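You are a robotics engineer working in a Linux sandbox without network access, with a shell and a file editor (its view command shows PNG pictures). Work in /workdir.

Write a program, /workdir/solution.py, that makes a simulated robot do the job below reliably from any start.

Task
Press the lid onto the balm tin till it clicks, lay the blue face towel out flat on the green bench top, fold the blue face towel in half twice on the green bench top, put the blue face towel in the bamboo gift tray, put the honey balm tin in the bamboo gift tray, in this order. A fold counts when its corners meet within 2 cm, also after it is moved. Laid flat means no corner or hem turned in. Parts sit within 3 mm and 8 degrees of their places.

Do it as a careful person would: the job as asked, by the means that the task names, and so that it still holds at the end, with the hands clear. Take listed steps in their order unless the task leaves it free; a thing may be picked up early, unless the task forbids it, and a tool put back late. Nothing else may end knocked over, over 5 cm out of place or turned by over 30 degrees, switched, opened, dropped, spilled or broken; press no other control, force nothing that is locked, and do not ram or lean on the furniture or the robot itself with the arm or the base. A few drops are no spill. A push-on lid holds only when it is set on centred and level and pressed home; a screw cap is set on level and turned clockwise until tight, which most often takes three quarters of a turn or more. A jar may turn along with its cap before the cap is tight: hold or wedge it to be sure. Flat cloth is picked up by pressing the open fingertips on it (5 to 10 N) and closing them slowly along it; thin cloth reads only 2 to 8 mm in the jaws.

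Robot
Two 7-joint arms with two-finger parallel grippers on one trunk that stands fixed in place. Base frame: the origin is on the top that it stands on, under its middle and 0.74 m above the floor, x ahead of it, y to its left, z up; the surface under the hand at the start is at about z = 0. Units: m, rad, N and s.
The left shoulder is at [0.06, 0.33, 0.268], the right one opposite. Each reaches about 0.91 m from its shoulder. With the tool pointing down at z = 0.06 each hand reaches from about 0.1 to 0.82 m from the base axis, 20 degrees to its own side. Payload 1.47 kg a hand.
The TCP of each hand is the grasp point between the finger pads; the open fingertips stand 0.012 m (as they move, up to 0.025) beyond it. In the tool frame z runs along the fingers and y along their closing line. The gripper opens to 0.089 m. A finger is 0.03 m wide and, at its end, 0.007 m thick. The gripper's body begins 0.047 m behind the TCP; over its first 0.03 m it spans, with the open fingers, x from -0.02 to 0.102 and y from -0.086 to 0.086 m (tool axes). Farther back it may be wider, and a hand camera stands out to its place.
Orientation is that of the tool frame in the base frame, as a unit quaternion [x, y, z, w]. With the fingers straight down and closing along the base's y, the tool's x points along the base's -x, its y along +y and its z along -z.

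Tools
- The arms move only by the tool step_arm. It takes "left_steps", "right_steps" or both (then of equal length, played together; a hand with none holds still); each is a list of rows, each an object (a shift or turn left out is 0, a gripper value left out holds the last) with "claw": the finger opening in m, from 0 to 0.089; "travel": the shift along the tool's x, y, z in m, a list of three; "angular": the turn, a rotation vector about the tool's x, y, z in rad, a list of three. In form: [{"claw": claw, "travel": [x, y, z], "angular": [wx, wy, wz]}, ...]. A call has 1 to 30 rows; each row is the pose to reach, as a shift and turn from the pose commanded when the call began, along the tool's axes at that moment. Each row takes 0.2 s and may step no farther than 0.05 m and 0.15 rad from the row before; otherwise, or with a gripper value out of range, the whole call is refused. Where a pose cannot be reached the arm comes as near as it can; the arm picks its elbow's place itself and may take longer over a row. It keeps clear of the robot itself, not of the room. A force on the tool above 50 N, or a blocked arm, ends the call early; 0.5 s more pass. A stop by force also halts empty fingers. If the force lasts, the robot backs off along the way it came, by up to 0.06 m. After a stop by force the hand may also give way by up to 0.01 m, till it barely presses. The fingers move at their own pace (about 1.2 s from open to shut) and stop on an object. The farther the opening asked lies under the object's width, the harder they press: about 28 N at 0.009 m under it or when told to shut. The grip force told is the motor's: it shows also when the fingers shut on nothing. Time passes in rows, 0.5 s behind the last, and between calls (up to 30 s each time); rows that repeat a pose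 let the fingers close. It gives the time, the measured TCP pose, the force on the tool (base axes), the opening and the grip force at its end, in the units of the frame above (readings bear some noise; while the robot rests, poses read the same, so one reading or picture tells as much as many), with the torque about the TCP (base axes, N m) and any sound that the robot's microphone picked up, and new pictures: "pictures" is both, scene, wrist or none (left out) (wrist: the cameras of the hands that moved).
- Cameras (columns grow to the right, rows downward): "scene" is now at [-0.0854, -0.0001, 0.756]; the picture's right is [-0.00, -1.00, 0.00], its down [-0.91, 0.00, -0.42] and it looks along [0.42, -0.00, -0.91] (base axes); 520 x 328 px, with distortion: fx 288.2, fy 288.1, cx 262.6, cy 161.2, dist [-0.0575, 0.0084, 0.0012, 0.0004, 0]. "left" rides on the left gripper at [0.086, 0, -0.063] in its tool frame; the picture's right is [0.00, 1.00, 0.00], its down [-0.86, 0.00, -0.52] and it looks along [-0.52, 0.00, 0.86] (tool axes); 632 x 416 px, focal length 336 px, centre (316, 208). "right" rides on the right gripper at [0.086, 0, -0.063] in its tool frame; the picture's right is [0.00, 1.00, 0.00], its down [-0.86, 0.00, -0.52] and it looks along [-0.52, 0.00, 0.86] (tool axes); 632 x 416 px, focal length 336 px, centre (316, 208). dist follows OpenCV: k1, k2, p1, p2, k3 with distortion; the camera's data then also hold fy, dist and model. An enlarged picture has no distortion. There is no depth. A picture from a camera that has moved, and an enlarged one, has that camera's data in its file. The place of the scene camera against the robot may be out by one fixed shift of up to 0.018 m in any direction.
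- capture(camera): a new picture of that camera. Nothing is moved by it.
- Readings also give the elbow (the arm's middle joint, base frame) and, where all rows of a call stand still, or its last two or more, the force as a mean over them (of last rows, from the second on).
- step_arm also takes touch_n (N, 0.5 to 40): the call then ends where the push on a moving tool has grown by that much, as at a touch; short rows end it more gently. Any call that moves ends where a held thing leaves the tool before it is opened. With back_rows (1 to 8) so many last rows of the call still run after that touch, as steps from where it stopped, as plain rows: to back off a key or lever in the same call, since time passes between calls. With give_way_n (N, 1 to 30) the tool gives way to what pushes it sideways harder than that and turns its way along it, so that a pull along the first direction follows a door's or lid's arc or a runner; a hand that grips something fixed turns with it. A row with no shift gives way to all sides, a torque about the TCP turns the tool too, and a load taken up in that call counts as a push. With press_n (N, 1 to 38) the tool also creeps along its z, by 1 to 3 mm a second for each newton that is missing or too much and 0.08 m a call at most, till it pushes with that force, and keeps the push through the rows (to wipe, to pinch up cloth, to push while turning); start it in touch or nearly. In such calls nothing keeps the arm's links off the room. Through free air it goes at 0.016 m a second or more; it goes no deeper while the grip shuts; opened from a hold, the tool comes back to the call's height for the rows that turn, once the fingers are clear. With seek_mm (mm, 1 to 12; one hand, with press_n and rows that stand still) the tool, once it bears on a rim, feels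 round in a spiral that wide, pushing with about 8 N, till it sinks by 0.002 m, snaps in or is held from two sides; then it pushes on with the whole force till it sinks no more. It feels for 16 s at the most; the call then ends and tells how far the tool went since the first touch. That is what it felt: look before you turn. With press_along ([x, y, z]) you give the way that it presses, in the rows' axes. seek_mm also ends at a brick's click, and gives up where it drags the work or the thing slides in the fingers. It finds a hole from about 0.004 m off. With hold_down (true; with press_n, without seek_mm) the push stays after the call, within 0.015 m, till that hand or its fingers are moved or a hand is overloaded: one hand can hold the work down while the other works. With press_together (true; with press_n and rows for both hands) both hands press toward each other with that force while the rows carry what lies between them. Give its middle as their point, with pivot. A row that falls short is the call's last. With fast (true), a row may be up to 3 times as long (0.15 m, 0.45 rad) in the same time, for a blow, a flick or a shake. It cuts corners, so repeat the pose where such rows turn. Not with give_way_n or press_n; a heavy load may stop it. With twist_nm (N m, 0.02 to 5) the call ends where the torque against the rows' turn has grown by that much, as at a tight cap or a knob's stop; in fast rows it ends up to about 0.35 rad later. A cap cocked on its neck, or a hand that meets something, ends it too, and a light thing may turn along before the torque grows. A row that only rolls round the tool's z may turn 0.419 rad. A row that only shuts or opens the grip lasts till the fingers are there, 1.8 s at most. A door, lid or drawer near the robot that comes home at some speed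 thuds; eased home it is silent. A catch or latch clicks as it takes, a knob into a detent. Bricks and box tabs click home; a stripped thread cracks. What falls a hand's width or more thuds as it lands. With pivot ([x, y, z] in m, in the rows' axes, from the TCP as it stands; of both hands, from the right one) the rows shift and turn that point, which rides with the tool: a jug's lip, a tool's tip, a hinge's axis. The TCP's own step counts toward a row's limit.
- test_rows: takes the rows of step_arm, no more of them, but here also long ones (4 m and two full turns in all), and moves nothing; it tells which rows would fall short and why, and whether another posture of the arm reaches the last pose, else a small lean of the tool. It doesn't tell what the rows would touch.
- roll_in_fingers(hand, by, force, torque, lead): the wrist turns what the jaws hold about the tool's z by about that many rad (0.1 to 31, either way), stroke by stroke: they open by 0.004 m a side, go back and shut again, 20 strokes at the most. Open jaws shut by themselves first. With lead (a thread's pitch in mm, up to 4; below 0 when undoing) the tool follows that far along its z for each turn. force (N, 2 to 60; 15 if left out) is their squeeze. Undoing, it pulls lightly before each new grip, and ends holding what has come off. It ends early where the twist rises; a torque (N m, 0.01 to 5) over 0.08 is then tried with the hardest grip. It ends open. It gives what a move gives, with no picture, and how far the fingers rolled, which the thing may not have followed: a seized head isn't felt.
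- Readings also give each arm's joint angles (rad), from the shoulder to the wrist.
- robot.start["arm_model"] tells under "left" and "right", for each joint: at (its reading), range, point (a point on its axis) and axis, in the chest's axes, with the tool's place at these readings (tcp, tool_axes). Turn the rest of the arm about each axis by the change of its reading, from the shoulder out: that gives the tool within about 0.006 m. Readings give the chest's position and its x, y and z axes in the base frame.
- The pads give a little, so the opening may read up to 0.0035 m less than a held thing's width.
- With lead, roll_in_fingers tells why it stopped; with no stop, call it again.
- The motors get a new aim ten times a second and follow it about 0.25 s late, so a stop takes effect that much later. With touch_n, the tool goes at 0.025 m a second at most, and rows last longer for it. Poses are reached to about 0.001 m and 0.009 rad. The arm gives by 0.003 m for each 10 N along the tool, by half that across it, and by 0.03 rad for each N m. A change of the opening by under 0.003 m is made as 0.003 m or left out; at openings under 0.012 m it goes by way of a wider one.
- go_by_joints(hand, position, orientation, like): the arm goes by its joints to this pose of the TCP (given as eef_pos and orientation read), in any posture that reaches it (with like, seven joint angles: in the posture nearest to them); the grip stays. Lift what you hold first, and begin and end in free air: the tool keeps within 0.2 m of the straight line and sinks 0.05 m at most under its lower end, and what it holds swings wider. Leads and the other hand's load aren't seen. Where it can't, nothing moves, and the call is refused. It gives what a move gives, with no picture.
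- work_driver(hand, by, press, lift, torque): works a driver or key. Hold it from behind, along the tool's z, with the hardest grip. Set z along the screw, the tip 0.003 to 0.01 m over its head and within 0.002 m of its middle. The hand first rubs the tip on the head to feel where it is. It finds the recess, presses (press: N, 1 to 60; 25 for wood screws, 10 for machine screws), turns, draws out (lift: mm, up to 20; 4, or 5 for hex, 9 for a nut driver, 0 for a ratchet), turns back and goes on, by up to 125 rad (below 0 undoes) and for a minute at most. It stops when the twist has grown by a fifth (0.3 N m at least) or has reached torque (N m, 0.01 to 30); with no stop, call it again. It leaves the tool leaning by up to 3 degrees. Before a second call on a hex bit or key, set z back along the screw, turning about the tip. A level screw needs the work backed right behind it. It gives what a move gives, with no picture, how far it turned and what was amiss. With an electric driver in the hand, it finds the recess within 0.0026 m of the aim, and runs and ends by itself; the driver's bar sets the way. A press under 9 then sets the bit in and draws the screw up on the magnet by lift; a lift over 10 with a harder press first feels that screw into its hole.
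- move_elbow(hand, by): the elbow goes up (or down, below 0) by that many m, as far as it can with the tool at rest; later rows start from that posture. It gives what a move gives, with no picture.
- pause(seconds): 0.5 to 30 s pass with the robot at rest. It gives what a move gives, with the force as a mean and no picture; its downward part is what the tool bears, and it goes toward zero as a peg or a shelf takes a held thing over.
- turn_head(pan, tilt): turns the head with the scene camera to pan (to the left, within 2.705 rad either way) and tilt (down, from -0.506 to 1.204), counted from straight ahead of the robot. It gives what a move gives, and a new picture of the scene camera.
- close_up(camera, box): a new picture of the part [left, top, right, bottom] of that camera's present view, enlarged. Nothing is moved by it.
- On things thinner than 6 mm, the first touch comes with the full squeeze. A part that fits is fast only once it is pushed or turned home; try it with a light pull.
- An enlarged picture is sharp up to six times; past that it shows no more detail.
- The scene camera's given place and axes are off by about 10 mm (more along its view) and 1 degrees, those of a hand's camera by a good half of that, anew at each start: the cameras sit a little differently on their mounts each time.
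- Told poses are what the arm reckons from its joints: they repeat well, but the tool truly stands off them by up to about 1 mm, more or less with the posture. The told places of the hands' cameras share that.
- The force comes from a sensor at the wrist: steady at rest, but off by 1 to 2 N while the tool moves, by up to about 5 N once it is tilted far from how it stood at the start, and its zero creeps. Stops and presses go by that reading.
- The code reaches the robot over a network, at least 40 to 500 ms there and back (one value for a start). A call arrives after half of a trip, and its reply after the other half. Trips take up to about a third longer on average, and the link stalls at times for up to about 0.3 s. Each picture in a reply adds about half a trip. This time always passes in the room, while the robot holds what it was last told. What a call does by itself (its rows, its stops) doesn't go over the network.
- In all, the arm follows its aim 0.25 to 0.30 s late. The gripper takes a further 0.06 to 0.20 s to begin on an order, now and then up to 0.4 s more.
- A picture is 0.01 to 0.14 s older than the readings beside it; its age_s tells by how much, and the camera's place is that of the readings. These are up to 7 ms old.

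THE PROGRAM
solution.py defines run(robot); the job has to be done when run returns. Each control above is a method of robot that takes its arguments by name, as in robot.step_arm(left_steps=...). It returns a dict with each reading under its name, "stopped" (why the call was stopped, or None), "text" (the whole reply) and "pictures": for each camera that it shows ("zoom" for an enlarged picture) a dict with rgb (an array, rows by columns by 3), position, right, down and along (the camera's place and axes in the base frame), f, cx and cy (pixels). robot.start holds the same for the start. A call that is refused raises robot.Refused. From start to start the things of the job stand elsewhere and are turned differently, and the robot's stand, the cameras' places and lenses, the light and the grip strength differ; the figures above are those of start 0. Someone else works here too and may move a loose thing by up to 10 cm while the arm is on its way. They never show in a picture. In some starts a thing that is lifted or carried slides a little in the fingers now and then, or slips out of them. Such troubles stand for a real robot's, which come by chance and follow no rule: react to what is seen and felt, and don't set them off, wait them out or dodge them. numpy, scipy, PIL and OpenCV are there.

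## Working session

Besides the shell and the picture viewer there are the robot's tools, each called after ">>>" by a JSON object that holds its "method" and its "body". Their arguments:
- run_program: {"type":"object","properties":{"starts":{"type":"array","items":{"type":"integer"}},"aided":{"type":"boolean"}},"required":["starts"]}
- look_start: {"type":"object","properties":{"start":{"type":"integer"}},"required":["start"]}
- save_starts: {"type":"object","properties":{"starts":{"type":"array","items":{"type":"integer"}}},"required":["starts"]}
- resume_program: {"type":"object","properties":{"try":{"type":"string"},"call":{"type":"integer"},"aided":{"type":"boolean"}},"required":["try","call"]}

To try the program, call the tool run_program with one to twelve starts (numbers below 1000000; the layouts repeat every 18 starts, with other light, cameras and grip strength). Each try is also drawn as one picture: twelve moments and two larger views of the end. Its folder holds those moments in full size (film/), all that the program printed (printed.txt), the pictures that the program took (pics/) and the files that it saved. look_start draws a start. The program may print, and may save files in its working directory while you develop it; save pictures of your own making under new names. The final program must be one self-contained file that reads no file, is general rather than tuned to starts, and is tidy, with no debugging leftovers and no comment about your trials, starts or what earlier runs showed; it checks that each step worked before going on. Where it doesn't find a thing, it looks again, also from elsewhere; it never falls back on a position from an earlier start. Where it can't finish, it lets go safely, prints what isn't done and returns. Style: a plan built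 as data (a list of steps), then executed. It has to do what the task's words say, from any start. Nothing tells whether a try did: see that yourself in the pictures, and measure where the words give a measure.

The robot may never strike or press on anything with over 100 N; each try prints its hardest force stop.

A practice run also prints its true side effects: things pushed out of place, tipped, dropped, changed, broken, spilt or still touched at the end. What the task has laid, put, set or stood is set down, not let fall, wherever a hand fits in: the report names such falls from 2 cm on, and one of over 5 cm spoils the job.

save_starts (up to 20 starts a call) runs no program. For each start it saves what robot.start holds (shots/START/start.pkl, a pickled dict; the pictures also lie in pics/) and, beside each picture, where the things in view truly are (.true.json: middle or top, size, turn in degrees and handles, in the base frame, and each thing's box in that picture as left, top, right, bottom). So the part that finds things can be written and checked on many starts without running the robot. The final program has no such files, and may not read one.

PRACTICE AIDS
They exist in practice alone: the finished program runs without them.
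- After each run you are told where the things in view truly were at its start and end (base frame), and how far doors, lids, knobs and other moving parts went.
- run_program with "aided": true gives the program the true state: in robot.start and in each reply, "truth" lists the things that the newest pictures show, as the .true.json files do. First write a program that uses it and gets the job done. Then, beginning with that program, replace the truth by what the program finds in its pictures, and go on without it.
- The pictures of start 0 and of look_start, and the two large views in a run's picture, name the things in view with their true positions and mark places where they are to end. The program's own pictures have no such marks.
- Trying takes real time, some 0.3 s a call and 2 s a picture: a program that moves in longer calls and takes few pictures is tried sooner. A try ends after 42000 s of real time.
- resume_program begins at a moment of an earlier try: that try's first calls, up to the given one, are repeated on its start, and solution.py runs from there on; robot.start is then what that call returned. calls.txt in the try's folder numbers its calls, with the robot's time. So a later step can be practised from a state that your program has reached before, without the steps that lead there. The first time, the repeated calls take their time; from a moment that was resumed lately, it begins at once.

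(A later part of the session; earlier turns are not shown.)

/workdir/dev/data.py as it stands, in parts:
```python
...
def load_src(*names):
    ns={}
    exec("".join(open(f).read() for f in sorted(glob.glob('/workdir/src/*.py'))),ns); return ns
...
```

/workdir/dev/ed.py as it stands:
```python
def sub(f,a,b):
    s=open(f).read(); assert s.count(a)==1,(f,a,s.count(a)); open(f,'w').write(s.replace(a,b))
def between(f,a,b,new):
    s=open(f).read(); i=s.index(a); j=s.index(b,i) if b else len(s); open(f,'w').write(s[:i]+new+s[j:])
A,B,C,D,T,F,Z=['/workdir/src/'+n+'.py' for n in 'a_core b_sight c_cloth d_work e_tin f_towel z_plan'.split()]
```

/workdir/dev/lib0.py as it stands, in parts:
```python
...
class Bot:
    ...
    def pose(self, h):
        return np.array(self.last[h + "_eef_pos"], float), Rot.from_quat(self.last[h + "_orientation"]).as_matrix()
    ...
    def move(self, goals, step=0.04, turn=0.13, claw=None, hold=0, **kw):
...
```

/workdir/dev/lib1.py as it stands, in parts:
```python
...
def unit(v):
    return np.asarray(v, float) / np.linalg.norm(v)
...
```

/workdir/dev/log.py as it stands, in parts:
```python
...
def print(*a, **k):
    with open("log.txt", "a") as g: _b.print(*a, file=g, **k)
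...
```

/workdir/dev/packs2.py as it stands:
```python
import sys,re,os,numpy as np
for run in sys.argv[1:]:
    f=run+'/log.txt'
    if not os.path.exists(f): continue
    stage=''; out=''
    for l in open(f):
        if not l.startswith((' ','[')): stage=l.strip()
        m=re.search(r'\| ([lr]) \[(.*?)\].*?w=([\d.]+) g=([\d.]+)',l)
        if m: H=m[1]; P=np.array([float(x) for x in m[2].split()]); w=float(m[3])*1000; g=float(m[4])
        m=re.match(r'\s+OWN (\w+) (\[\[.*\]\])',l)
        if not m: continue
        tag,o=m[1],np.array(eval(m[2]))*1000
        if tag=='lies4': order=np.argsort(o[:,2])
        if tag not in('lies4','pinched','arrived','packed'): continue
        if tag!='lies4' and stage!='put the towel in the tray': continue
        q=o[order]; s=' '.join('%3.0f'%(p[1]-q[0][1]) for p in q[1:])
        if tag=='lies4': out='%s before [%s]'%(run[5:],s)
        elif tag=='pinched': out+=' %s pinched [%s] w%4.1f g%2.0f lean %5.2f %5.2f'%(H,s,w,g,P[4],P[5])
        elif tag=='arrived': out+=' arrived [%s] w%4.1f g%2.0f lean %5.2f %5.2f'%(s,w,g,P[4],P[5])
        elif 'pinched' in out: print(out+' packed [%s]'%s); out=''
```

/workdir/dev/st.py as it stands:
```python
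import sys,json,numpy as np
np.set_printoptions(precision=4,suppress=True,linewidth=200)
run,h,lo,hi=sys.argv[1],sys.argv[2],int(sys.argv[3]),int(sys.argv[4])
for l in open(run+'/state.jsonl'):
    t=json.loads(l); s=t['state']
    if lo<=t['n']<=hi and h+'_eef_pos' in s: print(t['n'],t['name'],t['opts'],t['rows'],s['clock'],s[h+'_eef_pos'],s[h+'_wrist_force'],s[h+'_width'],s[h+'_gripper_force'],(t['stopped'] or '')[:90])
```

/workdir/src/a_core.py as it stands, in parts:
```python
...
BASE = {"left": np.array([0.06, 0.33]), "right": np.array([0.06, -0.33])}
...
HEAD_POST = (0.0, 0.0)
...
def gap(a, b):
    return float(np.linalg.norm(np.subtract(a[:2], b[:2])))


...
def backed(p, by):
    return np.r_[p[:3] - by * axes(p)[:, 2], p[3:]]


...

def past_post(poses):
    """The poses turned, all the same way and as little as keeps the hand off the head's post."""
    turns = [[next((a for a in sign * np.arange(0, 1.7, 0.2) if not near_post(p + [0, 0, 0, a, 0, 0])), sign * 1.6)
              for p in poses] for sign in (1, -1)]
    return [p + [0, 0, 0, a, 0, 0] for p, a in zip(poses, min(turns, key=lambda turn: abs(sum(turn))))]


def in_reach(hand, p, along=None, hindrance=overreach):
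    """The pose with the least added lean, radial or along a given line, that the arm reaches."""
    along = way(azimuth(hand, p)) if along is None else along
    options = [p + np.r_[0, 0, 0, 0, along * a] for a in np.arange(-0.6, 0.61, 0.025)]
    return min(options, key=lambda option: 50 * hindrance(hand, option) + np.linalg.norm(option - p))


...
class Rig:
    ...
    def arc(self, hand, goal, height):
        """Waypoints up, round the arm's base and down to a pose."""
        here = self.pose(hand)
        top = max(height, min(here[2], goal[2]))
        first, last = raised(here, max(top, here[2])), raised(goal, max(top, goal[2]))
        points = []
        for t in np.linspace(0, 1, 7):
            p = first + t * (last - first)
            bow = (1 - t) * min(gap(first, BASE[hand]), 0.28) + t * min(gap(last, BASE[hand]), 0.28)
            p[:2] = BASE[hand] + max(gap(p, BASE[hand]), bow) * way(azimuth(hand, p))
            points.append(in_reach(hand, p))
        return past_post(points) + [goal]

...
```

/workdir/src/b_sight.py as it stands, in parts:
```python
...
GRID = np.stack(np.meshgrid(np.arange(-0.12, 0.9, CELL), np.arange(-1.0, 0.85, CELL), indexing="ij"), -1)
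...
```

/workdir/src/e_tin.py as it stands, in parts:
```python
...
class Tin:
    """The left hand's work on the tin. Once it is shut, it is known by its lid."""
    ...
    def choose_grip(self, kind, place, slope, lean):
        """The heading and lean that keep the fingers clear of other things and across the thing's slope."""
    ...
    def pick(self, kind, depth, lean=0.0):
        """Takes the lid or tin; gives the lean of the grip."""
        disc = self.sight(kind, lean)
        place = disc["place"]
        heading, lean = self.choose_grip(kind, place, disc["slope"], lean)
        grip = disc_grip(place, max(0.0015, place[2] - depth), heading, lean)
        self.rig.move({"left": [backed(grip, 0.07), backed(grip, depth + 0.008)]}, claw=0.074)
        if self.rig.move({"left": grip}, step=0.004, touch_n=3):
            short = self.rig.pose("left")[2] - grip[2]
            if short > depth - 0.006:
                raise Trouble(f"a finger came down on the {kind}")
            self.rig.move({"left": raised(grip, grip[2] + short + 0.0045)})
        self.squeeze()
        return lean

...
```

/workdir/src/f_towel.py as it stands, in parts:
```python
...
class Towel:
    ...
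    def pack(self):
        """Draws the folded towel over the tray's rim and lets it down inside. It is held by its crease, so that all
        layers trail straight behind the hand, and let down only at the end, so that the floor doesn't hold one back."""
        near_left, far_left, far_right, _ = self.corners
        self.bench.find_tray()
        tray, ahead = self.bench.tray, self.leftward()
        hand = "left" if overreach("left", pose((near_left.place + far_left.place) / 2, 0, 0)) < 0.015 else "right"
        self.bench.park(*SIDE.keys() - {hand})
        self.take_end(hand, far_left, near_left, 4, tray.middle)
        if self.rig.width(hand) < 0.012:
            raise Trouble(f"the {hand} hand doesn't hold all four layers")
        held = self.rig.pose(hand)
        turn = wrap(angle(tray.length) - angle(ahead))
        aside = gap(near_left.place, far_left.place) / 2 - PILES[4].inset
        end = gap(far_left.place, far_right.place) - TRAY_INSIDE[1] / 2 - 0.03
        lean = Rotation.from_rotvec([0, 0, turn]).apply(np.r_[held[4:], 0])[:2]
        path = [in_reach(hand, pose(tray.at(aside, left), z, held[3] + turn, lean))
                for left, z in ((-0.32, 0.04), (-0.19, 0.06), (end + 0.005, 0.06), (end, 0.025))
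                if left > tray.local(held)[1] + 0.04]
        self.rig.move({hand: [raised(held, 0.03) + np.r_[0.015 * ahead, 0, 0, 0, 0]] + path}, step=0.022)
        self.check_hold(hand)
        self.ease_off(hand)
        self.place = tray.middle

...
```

>>> {"method": "run_program", "body": {"starts": [418,424,426,427,428,429,430,431,432,437,438,440], "aided": true}}

```text
start 418: the program ran to its end; ended at 449 s after 240 calls; force stops 0; side effects: none; picture: runs/077_start418/film.png
truly, at the start (base frame, m): balm tin lid middle [0.255, 0.294, 0.012], turned 72.0 degrees; blue face towel middle [0.386, -0.237, 0.02], its own corners [[0.382, -0.125, 0.013], [0.464, -0.176, 0.003], [0.451, -0.198, 0.027], [0.234, -0.271, 0.003]], 27% lying open; green bench top top [0.314, 0.105, 0.0], turned -90.0 degrees; bamboo gift tray inside top [0.474, 0.399, 0.005], turned -8.0 degrees; honey balm tin middle [0.19, 0.369, 0.021], turned 156.0 degrees; balm board middle [0.241, 0.38, 0.005], turned -98.0 degrees; bamboo gift tray middle [0.474, 0.399, 0.014], turned -8.0 degrees
truly, at the end (base frame, m): balm tin lid middle [0.494, 0.531, 0.027], turned -162.0 degrees; blue face towel middle [0.479, 0.396, 0.019], its own corners [[0.548, 0.295, 0.019], [0.542, 0.294, 0.03], [0.543, 0.299, 0.008], [0.543, 0.297, 0.014]], 24% lying open; green bench top top [0.314, 0.105, 0.0], turned -90.0 degrees; bamboo gift tray inside top [0.474, 0.399, 0.005], turned -8.0 degrees; honey balm tin middle [0.494, 0.531, 0.018], turned -151.0 degrees; bamboo gift tray middle [0.474, 0.399, 0.014], turned -8.0 degrees; balm board middle [0.243, 0.382, 0.005], turned -98.0 degrees
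undone 0 spread 6/23 alarms [(178, 'stopped in row 9 (right hand): the held thing left the tool; the commanded pose is now the', [])] real 1239

start 424: the program ran to its end; ended at 481 s after 251 calls; force stops 0; side effects: none; picture: runs/077_start424/film.png
truly, at the start (base frame, m): balm tin lid middle [0.165, 0.496, 0.006], turned 64.0 degrees; blue face towel middle [0.418, -0.145, 0.021], its own corners [[0.37, -0.051, 0.015], [0.466, -0.057, 0.003], [0.456, -0.074, 0.013], [0.312, -0.262, 0.003]], 26% lying open; green bench top top [0.314, 0.105, 0.0], turned -90.0 degrees; bamboo gift tray inside top [0.457, 0.434, 0.005], turned -1.0 degrees; honey balm tin middle [0.298, 0.31, 0.021], turned 8.0 degrees
truly, at the end (base frame, m): balm tin lid middle [0.456, 0.554, 0.027], turned 97.0 degrees; blue face towel middle [0.46, 0.407, 0.018], its own corners [[0.535, 0.308, 0.032], [0.532, 0.309, 0.021], [0.53, 0.307, 0.015], [0.534, 0.319, 0.008]], 25% lying open; green bench top top [0.314, 0.105, 0.0], turned -90.0 degrees; bamboo gift tray inside top [0.457, 0.434, 0.005], turned -1.0 degrees; honey balm tin middle [0.456, 0.554, 0.018], turned -162.0 degrees; bamboo gift tray middle [0.457, 0.434, 0.014], turned -1.0 degrees; balm board middle [0.272, 0.402, 0.005], turned -90.0 degrees
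undone 0 spread 13/26 alarms [] real 1302

start 426: the program ran to its end; ended at 384 s after 209 calls; force stops 0; side effects: none; picture: runs/077_start426/film.png
truly, at the start (base frame, m): balm tin lid middle [0.12, 0.561, 0.006], turned 43.0 degrees; blue face towel middle [0.375, -0.255, 0.02], its own corners [[0.374, -0.146, 0.01], [0.455, -0.2, 0.003], [0.439, -0.216, 0.016], [0.223, -0.299, 0.004]], 27% lying open; green bench top top [0.265, 0.105, 0.0], turned -90.0 degrees; bamboo gift tray inside top [0.427, 0.402, 0.005], turned -7.0 degrees; honey balm tin middle [0.205, 0.326, 0.022], turned 46.0 degrees
truly, at the end (base frame, m): balm tin lid middle [0.438, 0.521, 0.027], turned -28.0 degrees; blue face towel middle [0.426, 0.374, 0.018], its own corners [[0.5, 0.276, 0.032], [0.496, 0.277, 0.022], [0.498, 0.276, 0.016], [0.499, 0.282, 0.008]], 25% lying open; green bench top top [0.265, 0.105, 0.0], turned -90.0 degrees; bamboo gift tray inside top [0.427, 0.402, 0.005], turned -7.0 degrees; honey balm tin middle [0.438, 0.521, 0.018], turned 71.0 degrees; bamboo gift tray middle [0.427, 0.402, 0.014], turned -7.0 degrees; balm board middle [0.207, 0.4, 0.005], turned -90.0 degrees
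undone 0 spread 6/25 alarms [] real 1097

start 427: the program ran to its end; ended at 481 s after 220 calls; force stops 0; side effects: none; picture: runs/077_start427/film.png
truly, at the start (base frame, m): balm tin lid middle [0.139, 0.221, 0.006], turned -169.0 degrees; blue face towel middle [0.412, -0.351, 0.021], its own corners [[0.415, -0.245, 0.018], [0.496, -0.298, 0.003], [0.472, -0.309, 0.01], [0.261, -0.392, 0.003]], 26% lying open; green bench top top [0.315, -0.095, 0.0], turned -90.0 degrees; bamboo gift tray inside top [0.448, 0.195, 0.005], turned 0.0 degrees; honey balm tin middle [0.226, 0.119, 0.022], turned 172.0 degrees; bamboo gift tray middle [0.448, 0.195, 0.014], turned 0.0 degrees
truly, at the end (base frame, m): balm tin lid middle [0.448, 0.323, 0.027], turned 121.0 degrees; blue face towel middle [0.453, 0.197, 0.019], its own corners [[0.538, 0.117, 0.032], [0.542, 0.116, 0.022], [0.543, 0.119, 0.015], [0.539, 0.126, 0.008]], 23% lying open; green bench top top [0.315, -0.095, 0.0], turned -90.0 degrees; bamboo gift tray inside top [0.448, 0.195, 0.005], turned 0.0 degrees; honey balm tin middle [0.448, 0.323, 0.018], turned 177.0 degrees; bamboo gift tray middle [0.448, 0.195, 0.014], turned 0.0 degrees; balm board middle [0.257, 0.2, 0.005], turned -90.0 degrees
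undone 0 spread 10/26 alarms [] real 1332

start 428: the program ran to its end; ended at 354 s after 179 calls; force stops 0; side effects: none; picture: runs/077_start428/film.png
truly, at the start (base frame, m): balm tin lid middle [0.228, 0.438, 0.013], turned 104.0 degrees; blue face towel middle [0.334, -0.19, 0.02], its own corners [[0.341, -0.083, 0.013], [0.421, -0.135, 0.003], [0.396, -0.147, 0.009], [0.185, -0.214, 0.004]], 26% lying open; green bench top top [0.264, 0.055, 0.0], turned -90.0 degrees; bamboo gift tray inside top [0.401, 0.386, 0.005], turned -2.0 degrees; honey balm tin middle [0.24, 0.268, 0.022], turned 95.0 degrees; bamboo gift tray middle [0.401, 0.386, 0.014], turned -2.0 degrees; balm board middle [0.207, 0.35, 0.005], turned -90.0 degrees
truly, at the end (base frame, m): balm tin lid middle [0.408, 0.521, 0.027], turned 128.0 degrees; blue face towel middle [0.407, 0.378, 0.019], its own corners [[0.487, 0.296, 0.032], [0.483, 0.291, 0.021], [0.491, 0.288, 0.015], [0.491, 0.29, 0.008]], 25% lying open; green bench top top [0.264, 0.055, 0.0], turned -90.0 degrees; bamboo gift tray inside top [0.401, 0.386, 0.005], turned -2.0 degrees; honey balm tin middle [0.408, 0.521, 0.018], turned -125.0 degrees; bamboo gift tray middle [0.401, 0.386, 0.014], turned -2.0 degrees; balm board middle [0.207, 0.35, 0.005], turned -90.0 degrees
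undone 0 spread 9/25 alarms [] real 1050

start 429: the program ran to its end; ended at 397 s after 203 calls; force stops 0; side effects: none; picture: runs/077_start429/film.png
truly, at the start (base frame, m): balm tin lid middle [0.133, 0.201, 0.006], turned -60.0 degrees; blue face towel middle [0.35, -0.221, 0.02], its own corners [[0.37, -0.114, 0.006], [0.442, -0.178, 0.003], [0.421, -0.19, 0.009], [0.205, -0.217, 0.003]], 26% lying open; green bench top top [0.265, 0.055, 0.0], turned -90.0 degrees; bamboo gift tray inside top [0.392, 0.381, 0.005], turned 2.0 degrees; honey balm tin middle [0.235, 0.281, 0.022], turned -80.0 degrees; bamboo gift tray middle [0.392, 0.381, 0.014], turned 2.0 degrees; balm board middle [0.207, 0.35, 0.005], turned -90.0 degrees
truly, at the end (base frame, m): balm tin lid middle [0.389, 0.509, 0.027], turned 83.0 degrees; blue face towel middle [0.4, 0.366, 0.018], its own corners [[0.476, 0.27, 0.029], [0.483, 0.276, 0.022], [0.479, 0.272, 0.014], [0.482, 0.284, 0.008]], 24% lying open; green bench top top [0.265, 0.055, 0.0], turned -90.0 degrees; bamboo gift tray inside top [0.392, 0.381, 0.005], turned 2.0 degrees; honey balm tin middle [0.389, 0.509, 0.018], turned 28.0 degrees; bamboo gift tray middle [0.392, 0.381, 0.014], turned 2.0 degrees; balm board middle [0.207, 0.35, 0.005], turned -90.0 degrees
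undone 0 spread 15/26 alarms [] real 1133

start 430: the program ran to its end; ended at 732 s after 410 calls; force stops 0; side effects: none; picture: runs/077_start430/film.png
truly, at the start (base frame, m): balm tin lid middle [0.216, 0.497, 0.011], turned 144.0 degrees; blue face towel middle [0.455, -0.187, 0.02], its own corners [[0.449, -0.077, 0.008], [0.534, -0.125, 0.003], [0.518, -0.144, 0.022], [0.303, -0.235, 0.004]], 26% lying open; green bench top top [0.314, 0.105, 0.0], turned -90.0 degrees; bamboo gift tray inside top [0.473, 0.421, 0.005], turned -9.0 degrees; honey balm tin middle [0.29, 0.346, 0.022], turned -84.0 degrees; balm board middle [0.257, 0.4, 0.005], turned -90.0 degrees; bamboo gift tray middle [0.473, 0.421, 0.014], turned -9.0 degrees
truly, at the end (base frame, m): balm tin lid middle [0.494, 0.544, 0.027], turned 158.0 degrees; blue face towel middle [0.48, 0.413, 0.018], its own corners [[0.548, 0.308, 0.022], [0.543, 0.309, 0.033], [0.545, 0.315, 0.01], [0.544, 0.314, 0.016]], 25% lying open; green bench top top [0.314, 0.105, 0.0], turned -90.0 degrees; bamboo gift tray inside top [0.473, 0.42, 0.005], turned -9.0 degrees; honey balm tin middle [0.494, 0.544, 0.018], turned 72.0 degrees; balm board middle [0.261, 0.404, 0.005], turned -90.0 degrees; bamboo gift tray middle [0.473, 0.42, 0.014], turned -9.0 degrees
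undone 0 spread 8/24 alarms [] real 2088

start 431: the program ran to its end; ended at 452 s after 245 calls; force stops 0; side effects: none; picture: runs/077_start431/film.png
truly, at the start (base frame, m): balm tin lid middle [0.201, 0.381, 0.012], turned 117.0 degrees; blue face towel middle [0.366, -0.21, 0.021], its own corners [[0.373, -0.101, 0.01], [0.453, -0.156, 0.003], [0.432, -0.176, 0.01], [0.218, -0.235, 0.003]], 25% lying open; green bench top top [0.315, 0.105, 0.0], turned -90.0 degrees; bamboo gift tray inside top [0.465, 0.388, 0.005], turned 5.0 degrees; honey balm tin middle [0.292, 0.317, 0.022], turned 146.0 degrees; bamboo gift tray middle [0.465, 0.388, 0.014], turned 5.0 degrees; balm board middle [0.257, 0.4, 0.005], turned -90.0 degrees
truly, at the end (base frame, m): balm tin lid middle [0.461, 0.505, 0.027], turned -147.0 degrees; blue face towel middle [0.47, 0.36, 0.019], its own corners [[0.55, 0.271, 0.019], [0.547, 0.268, 0.033], [0.547, 0.269, 0.008], [0.544, 0.268, 0.015]], 24% lying open; green bench top top [0.315, 0.105, 0.0], turned -90.0 degrees; bamboo gift tray inside top [0.465, 0.388, 0.005], turned 5.0 degrees; honey balm tin middle [0.461, 0.505, 0.018], turned -63.0 degrees; balm board middle [0.257, 0.4, 0.005], turned -90.0 degrees; bamboo gift tray middle [0.465, 0.388, 0.014], turned 5.0 degrees
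undone 0 spread 7/25 alarms [] real 1302

start 432: the program ran to its end; ended at 685 s after 340 calls; force stops 0; side effects: none; picture: runs/077_start432/film.png
truly, at the start (base frame, m): balm tin lid middle [0.208, 0.346, 0.013], turned -105.0 degrees; blue face towel middle [0.337, -0.326, 0.02], its own corners [[0.337, -0.219, 0.017], [0.42, -0.267, 0.003], [0.398, -0.281, 0.028], [0.184, -0.374, 0.004]], 27% lying open; green bench top top [0.314, 0.005, 0.0], turned -90.0 degrees; bamboo gift tray inside top [0.465, 0.284, 0.005], turned -8.0 degrees; honey balm tin middle [0.287, 0.231, 0.022], turned 96.0 degrees; bamboo gift tray middle [0.465, 0.284, 0.014], turned -8.0 degrees; balm board middle [0.257, 0.3, 0.005], turned -90.0 degrees
truly, at the end (base frame, m): balm tin lid middle [0.483, 0.401, 0.027], turned -36.0 degrees; blue face towel middle [0.47, 0.263, 0.02], its own corners [[0.538, 0.164, 0.019], [0.534, 0.162, 0.035], [0.536, 0.166, 0.008], [0.535, 0.165, 0.014]], 23% lying open; green bench top top [0.314, 0.005, 0.0], turned -90.0 degrees; bamboo gift tray inside top [0.465, 0.284, 0.005], turned -8.0 degrees; honey balm tin middle [0.483, 0.401, 0.018], turned -159.0 degrees; balm board middle [0.257, 0.303, 0.005], turned -90.0 degrees; bamboo gift tray middle [0.465, 0.284, 0.014], turned -8.0 degrees
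undone 0 spread 4/27 alarms [] real 2129

start 437: the program ran to its end; ended at 399 s after 229 calls; force stops 0; side effects: none; picture: runs/077_start437/film.png
truly, at the start (base frame, m): balm tin lid middle [0.23, 0.472, 0.014], turned -87.0 degrees; blue face towel middle [0.325, -0.163, 0.02], its own corners [[0.272, -0.07, 0.012], [0.372, -0.077, 0.003], [0.352, -0.094, 0.022], [0.222, -0.278, 0.003]], 26% lying open; green bench top top [0.315, 0.105, 0.0], turned -90.0 degrees; bamboo gift tray inside top [0.457, 0.433, 0.005], turned 4.0 degrees; honey balm tin middle [0.293, 0.352, 0.022], turned 100.0 degrees
truly, at the end (base frame, m): balm tin lid middle [0.449, 0.554, 0.027], turned -87.0 degrees; blue face towel middle [0.464, 0.421, 0.019], its own corners [[0.561, 0.345, 0.032], [0.553, 0.348, 0.021], [0.555, 0.348, 0.015], [0.556, 0.351, 0.009]], 25% lying open; green bench top top [0.315, 0.105, 0.0], turned -90.0 degrees; bamboo gift tray inside top [0.457, 0.433, 0.005], turned 4.0 degrees; honey balm tin middle [0.449, 0.554, 0.018], turned -95.0 degrees; bamboo gift tray middle [0.457, 0.433, 0.014], turned 4.0 degrees; balm board middle [0.259, 0.402, 0.005], turned -89.0 degrees
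undone 0 spread 9/24 alarms [] real 1115

start 438: the program ran to its end; ended at 186 s after 83 calls; force stops 0; side effects: none; picture: runs/077_start438/film.png
truly, at the start (base frame, m): balm tin lid middle [0.065, 0.177, 0.006], turned -65.0 degrees; blue face towel middle [0.399, -0.428, 0.021], its own corners [[0.403, -0.318, 0.02], [0.484, -0.372, 0.003], [0.468, -0.394, 0.016], [0.244, -0.464, 0.003]], 27% lying open; green bench top top [0.315, -0.195, 0.0], turned -90.0 degrees; bamboo gift tray inside top [0.475, 0.096, 0.005], turned -4.0 degrees; honey balm tin middle [0.29, -0.011, 0.021], turned -138.0 degrees; bamboo gift tray middle [0.475, 0.096, 0.014], turned -4.0 degrees; balm board middle [0.241, 0.071, 0.005], turned -78.0 degrees
truly, at the end (base frame, m): balm tin lid middle [-0.007, 0.155, 0.006], turned -67.0 degrees; blue face towel middle [0.399, -0.428, 0.021], its own corners [[0.403, -0.318, 0.02], [0.484, -0.372, 0.003], [0.468, -0.394, 0.016], [0.244, -0.464, 0.003]], 27% lying open; green bench top top [0.315, -0.195, 0.0], turned -90.0 degrees; bamboo gift tray inside top [0.475, 0.096, 0.005], turned -4.0 degrees; honey balm tin middle [0.342, 0.341, 0.013], turned -60.0 degrees; bamboo gift tray middle [0.475, 0.096, 0.014], turned -4.0 degrees; balm board middle [0.245, 0.072, 0.005], turned -76.0 degrees
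undone 9 spread 257/257 alarms [] real 169

start 440: the program ran to its end; ended at 579 s after 247 calls; force stops 0; side effects: none; picture: runs/077_start440/film.png
truly, at the start (base frame, m): balm tin lid middle [-0.006, 0.209, 0.006], turned 130.0 degrees; blue face towel middle [0.296, -0.32, 0.021], its own corners [[0.267, -0.212, 0.003], [0.364, -0.243, 0.003], [0.333, -0.261, 0.011], [0.166, -0.358, 0.014]], 26% lying open; green bench top top [0.215, -0.095, 0.0], turned -90.0 degrees; bamboo gift tray inside top [0.373, 0.223, 0.005], turned -2.0 degrees; honey balm tin middle [0.194, 0.184, 0.022], turned -73.0 degrees; bamboo gift tray middle [0.373, 0.223, 0.014], turned -2.0 degrees; balm board middle [0.157, 0.2, 0.005], turned -90.0 degrees
truly, at the end (base frame, m): balm tin lid middle [0.375, 0.351, 0.027], turned -34.0 degrees; blue face towel middle [0.378, 0.216, 0.018], its own corners [[0.461, 0.128, 0.02], [0.458, 0.125, 0.032], [0.455, 0.13, 0.008], [0.455, 0.131, 0.014]], 25% lying open; green bench top top [0.215, -0.095, 0.0], turned -90.0 degrees; bamboo gift tray inside top [0.373, 0.223, 0.005], turned -2.0 degrees; honey balm tin middle [0.375, 0.351, 0.018], turned 46.0 degrees; bamboo gift tray middle [0.373, 0.223, 0.014], turned -2.0 degrees; balm board middle [0.157, 0.2, 0.005], turned -90.0 degrees
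undone 0 spread 7/25 alarms [] real 1756
```

```bash
cd /workdir
cp -r src src_077; sed -E 's/ +\[[0-9]+\] go_by_joints.*//' runs/077_start438/log.txt | grep -v '^$' | cut -c1-200 | head -70; ls runs/077_start438/pics/*.png | tr '\n' ' ' | sed 's#runs/077_start438/pics/##g'
```

```text
JOB dict()
find the bench's edges and the tray
   walls [ 0.717 -0.799] tray [0.477 0.1  ] [0.215 0.341] -3.592864990234375 zone [ 0.58  -0.149]
stand the tin on the bench
[32] t=67.4 real=59 sight tin [ 0.29  -0.013  0.027] [-0.057  0.342]
      honey balm tin [0.29, -0.011, 0.021] tilt 21
[47] t=96.1 real=88 sight tin [0.341 0.342 0.023] [ 0.013 -0.01 ]
      honey balm tin [0.342, 0.341, 0.013] tilt 0
set the lid on the tin
[49] t=100.3 real=94 sight lid [0.066 0.176 0.014] [-0.003  0.003]
      balm tin lid [0.065, 0.177, 0.006] tilt 0
  trouble: the left hand holds neither tin nor lid
[58] t=118.1 real=110 sight lid [-0.009  0.155  0.012] [-0.017 -0.001]
      balm tin lid [-0.007, 0.155, 0.006] tilt 0
[61] t=126.4 real=117 sight tin [0.341 0.341 0.023] [0.036 0.008]
      honey balm tin [0.342, 0.341, 0.013] tilt 0
set the lid on the tin
   [63] step_arm  ["left hand out of reach, approached as far as the arm can: row 7 (row 7: the arm would meet the robot's body; short by 0.002 m and 0.07 rad)"]
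  trouble: a hand fell short
   [65] step_arm  ["left hand out of reach, approached as far as the arm can: row 1 (row 1: the arm would meet the robot's body; short by 0.0 m and 0.122 rad)"]
  trouble: a hand fell short
[68] t=146.4 real=135 sight tin [0.341 0.342 0.022] [ 0.01  -0.015]
      honey balm tin [0.342, 0.341, 0.013] tilt 0
set the lid on the tin
   [70] step_arm  ["left hand out of reach, approached as far as the arm can: row 4 (row 4: the arm would meet the robot's body; short by 0.005 m and 0.175 rad)"]
  trouble: a hand fell short
   [72] step_arm  ["left hand out of reach, approached as far as the arm can: row 1 (row 1: the arm would meet the robot's body; short by 0.0 m and 0.122 rad)"]
  trouble: a hand fell short
[75] t=166.1 real=152 sight tin [0.341 0.342 0.022] [-0.006 -0.004]
      honey balm tin [0.342, 0.341, 0.013] tilt 0
set the lid on the tin
   [77] step_arm  ["left hand out of reach, approached as far as the arm can: row 4 (row 4: the arm would meet the robot's body; short by 0.005 m and 0.175 rad)"]
  trouble: a hand fell short
   [79] step_arm  ["left hand out of reach, approached as far as the arm can: row 1 (row 1: the arm would meet the robot's body; short by 0.0 m and 0.122 rad)"]
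  trouble: a hand fell short
[82] t=185.7 real=169 sight tin [0.341 0.342 0.022] [0.012 0.002]
      honey balm tin [0.342, 0.341, 0.013] tilt 0
   OWN end [[0.403, -0.318, 0.02], [0.484, -0.372, 0.003], [0.468, -0.394, 0.016], [0.244, -0.464, 0.003]] open 0.27 top 0.061 max h 257 3d 257
UNDONE ['set the lid on the tin', 'press the lid till it clicks', "set the tin out of the towel's way", 'lay the towel out flat', 'fold the towel in half', 'fold the towel in half again', 'put the tow
000_left.png 000_right.png 000_scene.png 019_right.png 023_left.png 026_left.png 028_left.png 031_left.png 033_left.png 036_left.png 039_left.png 041_left.png 061_left.png 063_left.png 072_left.png 075_left.png 079_left.png 088_left.png 097_left.png 106_left.png 107_scene.png 
```

```bash
cd /workdir && python3 dev/t_close.py runs/077_* | grep close; python3 dev/packs2.py runs/077_* | cut -c1-170; grep -H trouble runs/077_*/log.txt | cut -c6-170
```

```text
077_start418 before [ -8  -8  -6] l pinched [ -8  -8  -5] w20.0 g20 lean  0.01 -0.33 arrived [ -2  -3  -3] w18.0 g16 lean -0.05 -0.33 packed [ -2  -4  -5]
077_start424 before [-12  -7  -5] l pinched [-11  -6  -3] w21.1 g27 lean  0.01 -0.34 arrived [-12 -11 -12] w20.0 g24 lean  0.00 -0.34 packed [-12 -10 -11]
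077_start426 before [ -4  -4   0] l pinched [ -4  -3   3] w20.3 g26 lean  0.02 -0.33 arrived [ -6  -6  -7] w17.1 g23 lean -0.04 -0.32 packed [ -6  -5  -6]
077_start427 before [ -8 -10  -3] r pinched [ -8 -10   0] w20.7 g19 lean  0.01 -0.33 arrived [ -7  -9  -8] w18.9 g15 lean  0.13 -0.15 packed [ -7 -10  -9]
077_start428 before [ -5  -2   6] l pinched [ -4  -1   8] w18.5 g27 lean  0.03 -0.34 arrived [ -2   1   6] w16.5 g22 lean -0.01 -0.31 packed [ -2   1   6]
077_start429 before [ -9  -5  -3] l pinched [ -9  -5  -2] w19.4 g26 lean -0.00 -0.33 arrived [-13  -9 -15] w18.0 g22 lean  0.01 -0.34 packed [-12  -8 -14]
077_start430 before [ -4  -6   2] l pinched [ -4  -5   6] w18.0 g26 lean  0.02 -0.33 arrived [ 32  30  42] w15.6 g19 lean -0.04 -0.32 packed [ 32  30  42]
077_start430 before [ -3  -5  -1] l pinched [ -2  -3   2] w18.8 g26 lean  0.01 -0.33 arrived [  0  -6  -5] w17.6 g21 lean -0.04 -0.33 packed [ -1  -7  -6]
077_start431 before [ -1   3   2] l pinched [ -1   4   5] w18.5 g24 lean  0.01 -0.33 arrived [ -1   2  -1] w16.8 g19 lean  0.04 -0.33 packed [ -1   2  -1]
077_start432 before [ -5  -5  -4] l pinched [ -5  -4  -2] w18.5 g25 lean -0.00 -0.33 arrived [ -1  -2  -4] w16.6 g21 lean -0.05 -0.31 packed [ -1  -2  -4]
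077_start437 before [ -3   0   3] l pinched [ -4   0   5] w18.4 g28 lean  0.02 -0.34 arrived [ -2  -2  -5] w16.8 g24 lean  0.03 -0.34 packed [ -3  -3  -6]
077_start440 before [ -2  -1  -1] r pinched [ -2   2   3] w18.7 g26 lean  0.02 -0.32 arrived [  1  -1  -5] w17.5 g22 lean  0.07 -0.19 packed [  1  -2  -5]
077_start418/log.txt:  trouble: stopped in row 9 (right hand): the held thing left the tool; the commanded pose is now the measured one
077_start424/log.txt:  trouble: the left hand holds neither tin nor lid
077_start428/log.txt:  trouble: the towel's corner is not where it showed
077_start438/log.txt:  trouble: the left hand holds neither tin nor lid
077_start438/log.txt:  trouble: a hand fell short
077_start438/log.txt:  trouble: a hand fell short
077_start438/log.txt:  trouble: a hand fell short
077_start438/log.txt:  trouble: a hand fell short
077_start438/log.txt:  trouble: a hand fell short
077_start438/log.txt:  trouble: a hand fell short
077_start440/log.txt:  trouble: the right hand would come too near to a wall
```

```bash
cd /workdir && python3 - <<'EOF'
import json,numpy as np
np.set_printoptions(precision=3,suppress=True,linewidth=200)
for l in open('runs/077_start438/rows.jsonl'):
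    r=json.loads(l)
    if 47<=r['n']<=72:
        R=np.array(r['rows']['left']); print(r['n'],len(R),'first',R[0],'last',R[-1],'q1',np.array(r['q1']['left']))
        if r['n'] in (63,): print(R)
EOF
python3 dev/st.py runs/077_start438 left 55 66 | cut -c1-220
```

```text
48 15 first [ 0.342  0.341  0.12   0.036  0.002 -0.002] last [ 0.067  0.165  0.089 -1.007 -0.2    0.317] q1 [ 0.712 -0.733  0.667  2.875  0.494  1.325 -0.077]
50 5 first [ 0.068  0.164  0.084 -1.132 -0.151  0.309] last [ 0.066  0.178  0.023 -1.383 -0.056  0.295] q1 [ 0.918 -0.586  0.728  3.035  0.513  0.956 -0.265]
51 5 first [ 0.065  0.179  0.019 -1.384 -0.057  0.295] last [ 0.065  0.183  0.005 -1.383 -0.056  0.295] q1 [ 0.984 -0.478  0.661  3.065  0.463  0.834 -0.215]
53 3 first [ 0.065  0.182  0.044 -1.385 -0.058  0.295] last [ 0.065  0.182  0.12  -1.385 -0.058  0.295] q1 [ 1.016 -0.916  0.463  2.909  0.332  1.415 -0.232]
55 9 first [ 0.065  0.182  0.12  -1.385 -0.058  0.295] last [ 0.07   0.157  0.102 -1.383 -0.056  0.295] q1 [ 0.972 -0.74   0.522  2.875  0.342  1.274 -0.218]
57 26 first [ 0.069  0.157  0.12  -1.385 -0.058  0.295] last [-0.022  0.151  0.102 -2.978  0.247  0.041] q1 [ 1.62  -0.862  0.637  2.929  0.295  1.141 -1.091]
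59 30 first [-0.022  0.151  0.12  -2.976  0.246  0.041] last [0.341 0.342 0.12  0.341 0.    0.   ] q1 [-0.176 -0.56   0.136  2.798  0.093  0.904  0.227]
60 2 first [0.341 0.342 0.11  0.341 0.    0.   ] last [0.341 0.342 0.11  0.341 0.    0.   ] q1 [-0.173 -0.541  0.14   2.82   0.096  0.862  0.229]
62 30 first [ 0.34   0.341  0.12   0.344 -0.004 -0.001] last [ 0.024  0.126  0.12  -0.72   0.095  0.12 ] q1 [ 0.974 -1.054  0.838  2.855  0.602  1.333  0.511]
63 14 first [ 0.021  0.127  0.12  -0.847  0.096  0.121] last [-0.015  0.146  0.101 -2.243  0.109  0.137] q1 [ 1.201 -0.965  0.712  2.866  0.496  1.29  -0.112]
[[ 0.021  0.127  0.12  -0.847  0.096  0.121]
 [ 0.018  0.129  0.12  -0.974  0.097  0.123]
 [ 0.014  0.131  0.12  -1.101  0.098  0.124]
 [ 0.011  0.132  0.12  -1.228  0.1    0.125]
 [ 0.008  0.134  0.12  -1.355  0.101  0.127]
 [ 0.004  0.136  0.12  -1.482  0.102  0.128]
 [ 0.001  0.137  0.12  -1.609  0.103  0.13 ]
 [-0.002  0.139  0.12  -1.736  0.104  0.131]
 [-0.006  0.141  0.12  -1.863  0.105  0.133]
 [-0.009  0.142  0.12  -1.989  0.107  0.134]
 [-0.012  0.144  0.12  -2.116  0.108  0.136]
 [-0.015  0.146  0.12  -2.243  0.109  0.137]
 [-0.015  0.146  0.101 -2.243  0.109  0.137]
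 [-0.015  0.146  0.101 -2.243  0.109  0.137]]
65 16 first [ 0.002  0.137  0.12  -1.669  0.099  0.127] last [-0.015  0.146  0.101 -2.243  0.109  0.137] q1 [ 1.199 -0.965  0.712  2.866  0.496  1.29  -0.11 ]
66 30 first [ 0.002  0.137  0.12  -1.419  0.099  0.125] last [ 0.3    0.249  0.12  -0.487  0.033  0.042] q1 [ 0.171 -0.728  0.215  2.894  0.11   0.948 -0.22 ]
67 6 first [ 0.313  0.276  0.12  -0.355  0.025  0.031] last [0.341 0.341 0.11  0.041 0.    0.   ] q1 [-0.124 -0.539  0.091  2.819  0.056  0.866 -0.045]
69 30 first [ 0.34   0.341  0.12   0.036 -0.006  0.004] last [ 0.013  0.131  0.12  -1.187  0.099  0.125] q1 [ 1.073 -1.011  0.785  2.859  0.555  1.309  0.143]
70 10 first [ 0.009  0.133  0.12  -1.319  0.1    0.127] last [-0.015  0.146  0.101 -2.243  0.109  0.137] q1 [ 1.166 -0.979  0.74   2.859  0.513  1.306 -0.126]
72 16 first [ 0.004  0.136  0.12  -1.66   0.102  0.129] last [-0.015  0.146  0.101 -2.243  0.109  0.137] q1 [ 1.166 -0.979  0.74   2.859  0.513  1.306 -0.126]
55 step_arm {} 9 111.7 [0.0701, 0.1496, 0.1251] [-0.3, -0.9, 0.0] 0.0889 0.0 
57 step_arm {} 26 118.1 [-0.0278, 0.1497, 0.1261] [0.0, 0.7, 0.3] 0.0889 0.2 
59 step_arm {} 30 125.2 [0.3413, 0.3424, 0.1448] [0.3, -0.3, 0.2] 0.0889 0.0 
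60 step_arm {} 2 126.4 [0.3401, 0.3412, 0.1339] [-0.1, 0.1, 0.3] 0.0889 0.1 
62 step_arm {} 30 133.7 [0.0215, 0.1237, 0.1418] [-0.2, 0.3, 0.3] 0.0889 0.0 
63 step_arm {} 14 135.8 [-0.0002, 0.1336, 0.144] [-0.3, 0.0, 0.1] 0.0889 0.1 
64 step_arm {} 1 136.8 [0.0, 0.1337, 0.1439] [-0.1, 0.0, 0.1] 0.0889 0.1 
65 step_arm {} 16 137.7 [0.0, 0.1337, 0.1439] [-0.2, 0.0, 0.1] 0.0889 0.0 
66 step_arm {} 30 144.5 [0.3002, 0.2475, 0.1462] [0.6, 0.0, 0.2] 0.0889 0.0 
```

View /workdir/runs/077_start438/film.png

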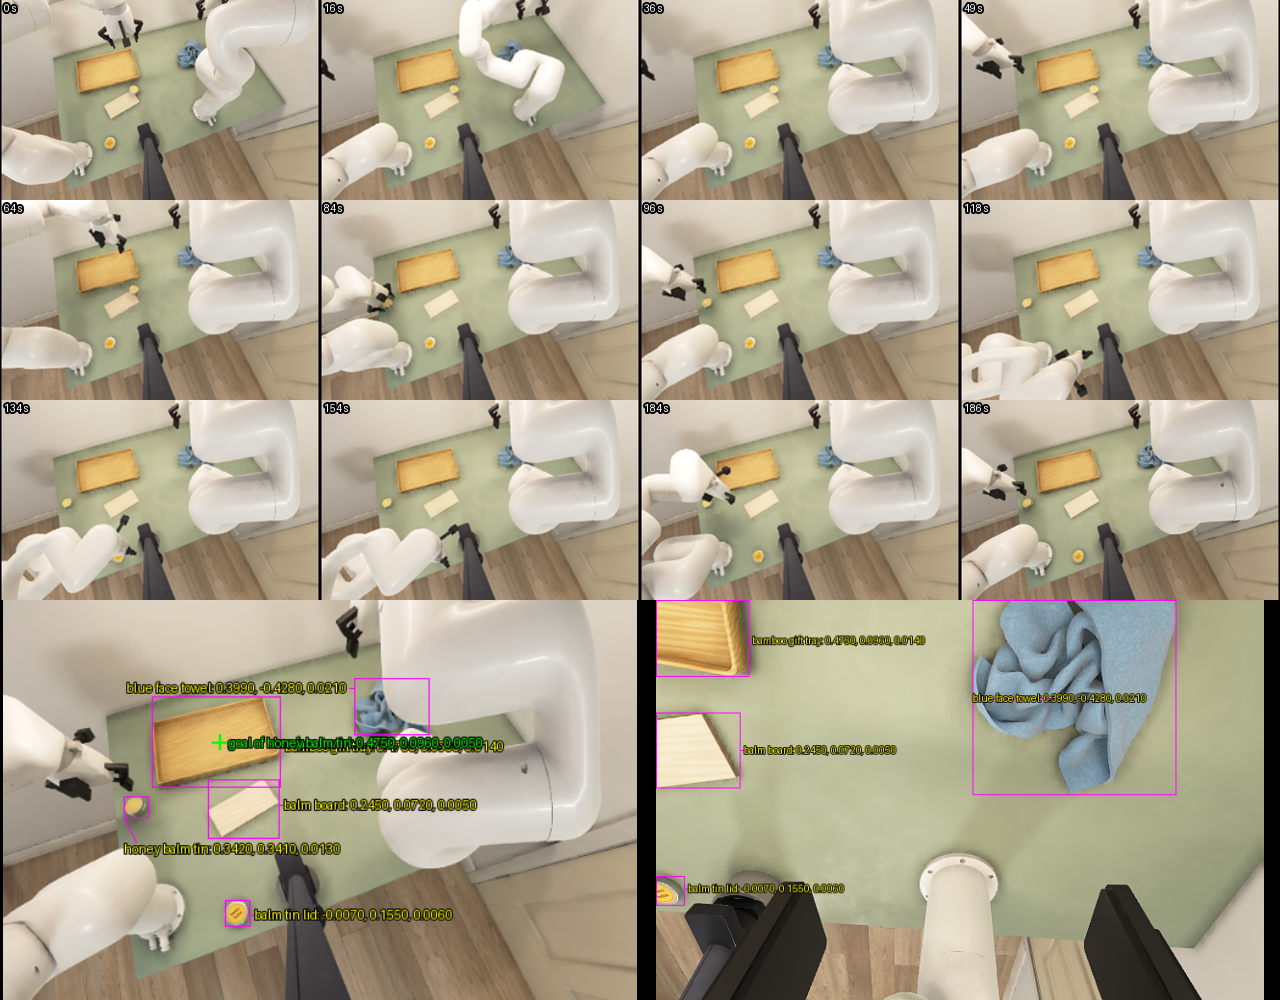

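```bash
cd /workdir && cat > /tmp/w.py <<'EOF'
exec(open('dev/ed.py').read())
between(A,'def past_post(poses):','def in_reach(','')
sub(A,'''        """Waypoints up, round the arm's base and down to a pose."""''','''        """Waypoints up, round the arm's base and the head's post, and down to a pose."""''')
sub(A,'''            points.append(in_reach(hand, p))
        return past_post(points) + [goal]''','''            p[:2] = HEAD_POST + max(gap(p, HEAD_POST), 0.175) * unit(p[:2] - HEAD_POST)
            points.append(in_reach(hand, p))
        return points + [goal]''')
sub(T,'''        self.rig.move({"left": [backed(grip, 0.07), backed(grip, depth + 0.008)]}, claw=0.074)
''','''        self.rig.move({"left": self.rig.arc("left", backed(grip, 0.07), 0) + [backed(grip, depth + 0.008)]}, claw=0.074)
''')
sub(F,'''(end + 0.005, 0.06), (end, 0.025))''','''(end - 0.007, 0.06), (end, 0.025))''')
EOF
python3 /tmp/w.py; cat > dev/t_map.py <<'EOF'
import sys; sys.path.insert(0,'/workdir/dev')
from data import *
ns=load_src(); globals().update({k:v for k,v in ns.items() if not k.startswith('__')})
class B: bare=np.ones(GRID.shape[:2],bool); discs={}
t=Tin(None,B)
ys=np.arange(0.30,-0.01,-0.02)
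print('   x\\y '+' '.join('%5.2f'%y for y in ys))
for x in np.arange(0.16,-0.11,-0.02):
    row=''
    for y in ys:
        p=np.array([x,y,0.012])
        if gap(p,BASE['left'])<0.09: row+='  base'; continue
        if gap(p,(0,0))<0.075: row+='  post'; continue
        try: h,l=t.choose_grip('lid',p,np.zeros(2),0.0); row+=' %5.1f'%h
        except Trouble: row+='     X'
    print('%6.2f'%x+row)
EOF
python3 dev/t_map.py
```

```text
   x\y  0.30  0.28  0.26  0.24  0.22  0.20  0.18  0.16  0.14  0.12  0.10  0.08  0.06  0.04  0.02 -0.00
  0.16  -0.3  -0.5  -0.6  -0.7  -0.8  -0.9  -1.0  -1.0  -1.1  -1.1  -1.2  -1.2  -1.2  -1.2  -1.3  -1.3
  0.14  base  -0.6  -0.7  -0.8  -0.9  -1.0  -1.1  -1.1  -1.2  -1.2  -1.2  -1.3  -1.3  -1.3  -1.3  -1.3
  0.12  base  base  -0.9  -1.0  -1.1  -1.1  -1.2  -1.2  -1.3  -1.3  -1.3  -1.3  -1.4  -1.7  -0.8  -0.9
  0.10  base  base  base  -1.2  -1.2  -1.3  -1.3  -1.3  -1.4  -1.4  -1.4  -1.4  -0.4  -0.4  -0.5  -0.7
  0.08  base  base  base  -1.4  -1.4  -1.4  -1.4  -1.5  -1.5  -1.3  -1.3  -0.1  -0.1     X     X     X
  0.06  base  base  base     X  -1.4  -1.4  -1.3  -1.3  -1.3  -1.1  -1.1     X     X  post  post  post
  0.04  base  base  base     X     X  -1.3  -1.3  -1.1  -1.1     X     X     X  post  post  post  post
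  0.02  base  base  base     X  -2.1  -2.2  -2.3  -2.4  -2.5     X     X     X  post  post  post  post
  0.00  base  base  -2.3  -2.2  -2.1  -2.0  -2.1  -2.2  -2.3     X     X     X  post  post  post  post
 -0.02  base  -2.6  -2.4  -2.3  -2.2  -2.1  -2.1  -2.2  -2.3  -2.4     X     X  post  post  post  post
 -0.04  -2.9  -2.7  -2.5  -2.4  -2.3  -2.2  -2.2  -2.1  -2.1  -2.2  -3.5     X  post  post  post  post
 -0.06  -2.9  -2.7  -2.6  -2.5  -2.4  -2.3  -2.2  -2.2  -2.1  -2.1  -3.3  -3.4     X  post  post  post
 -0.08  -2.9  -2.8  -2.7  -2.6  -2.5  -2.4  -2.3  -2.3  -2.2  -2.2  -2.0  -3.0  -3.1     X     X     X
 -0.10  -3.0  -2.8  -2.7  -2.6  -2.5  -2.5  -2.4  -2.3  -2.3  -2.2  -2.2  -1.8  -1.5  -2.7  -2.6  -2.5
```

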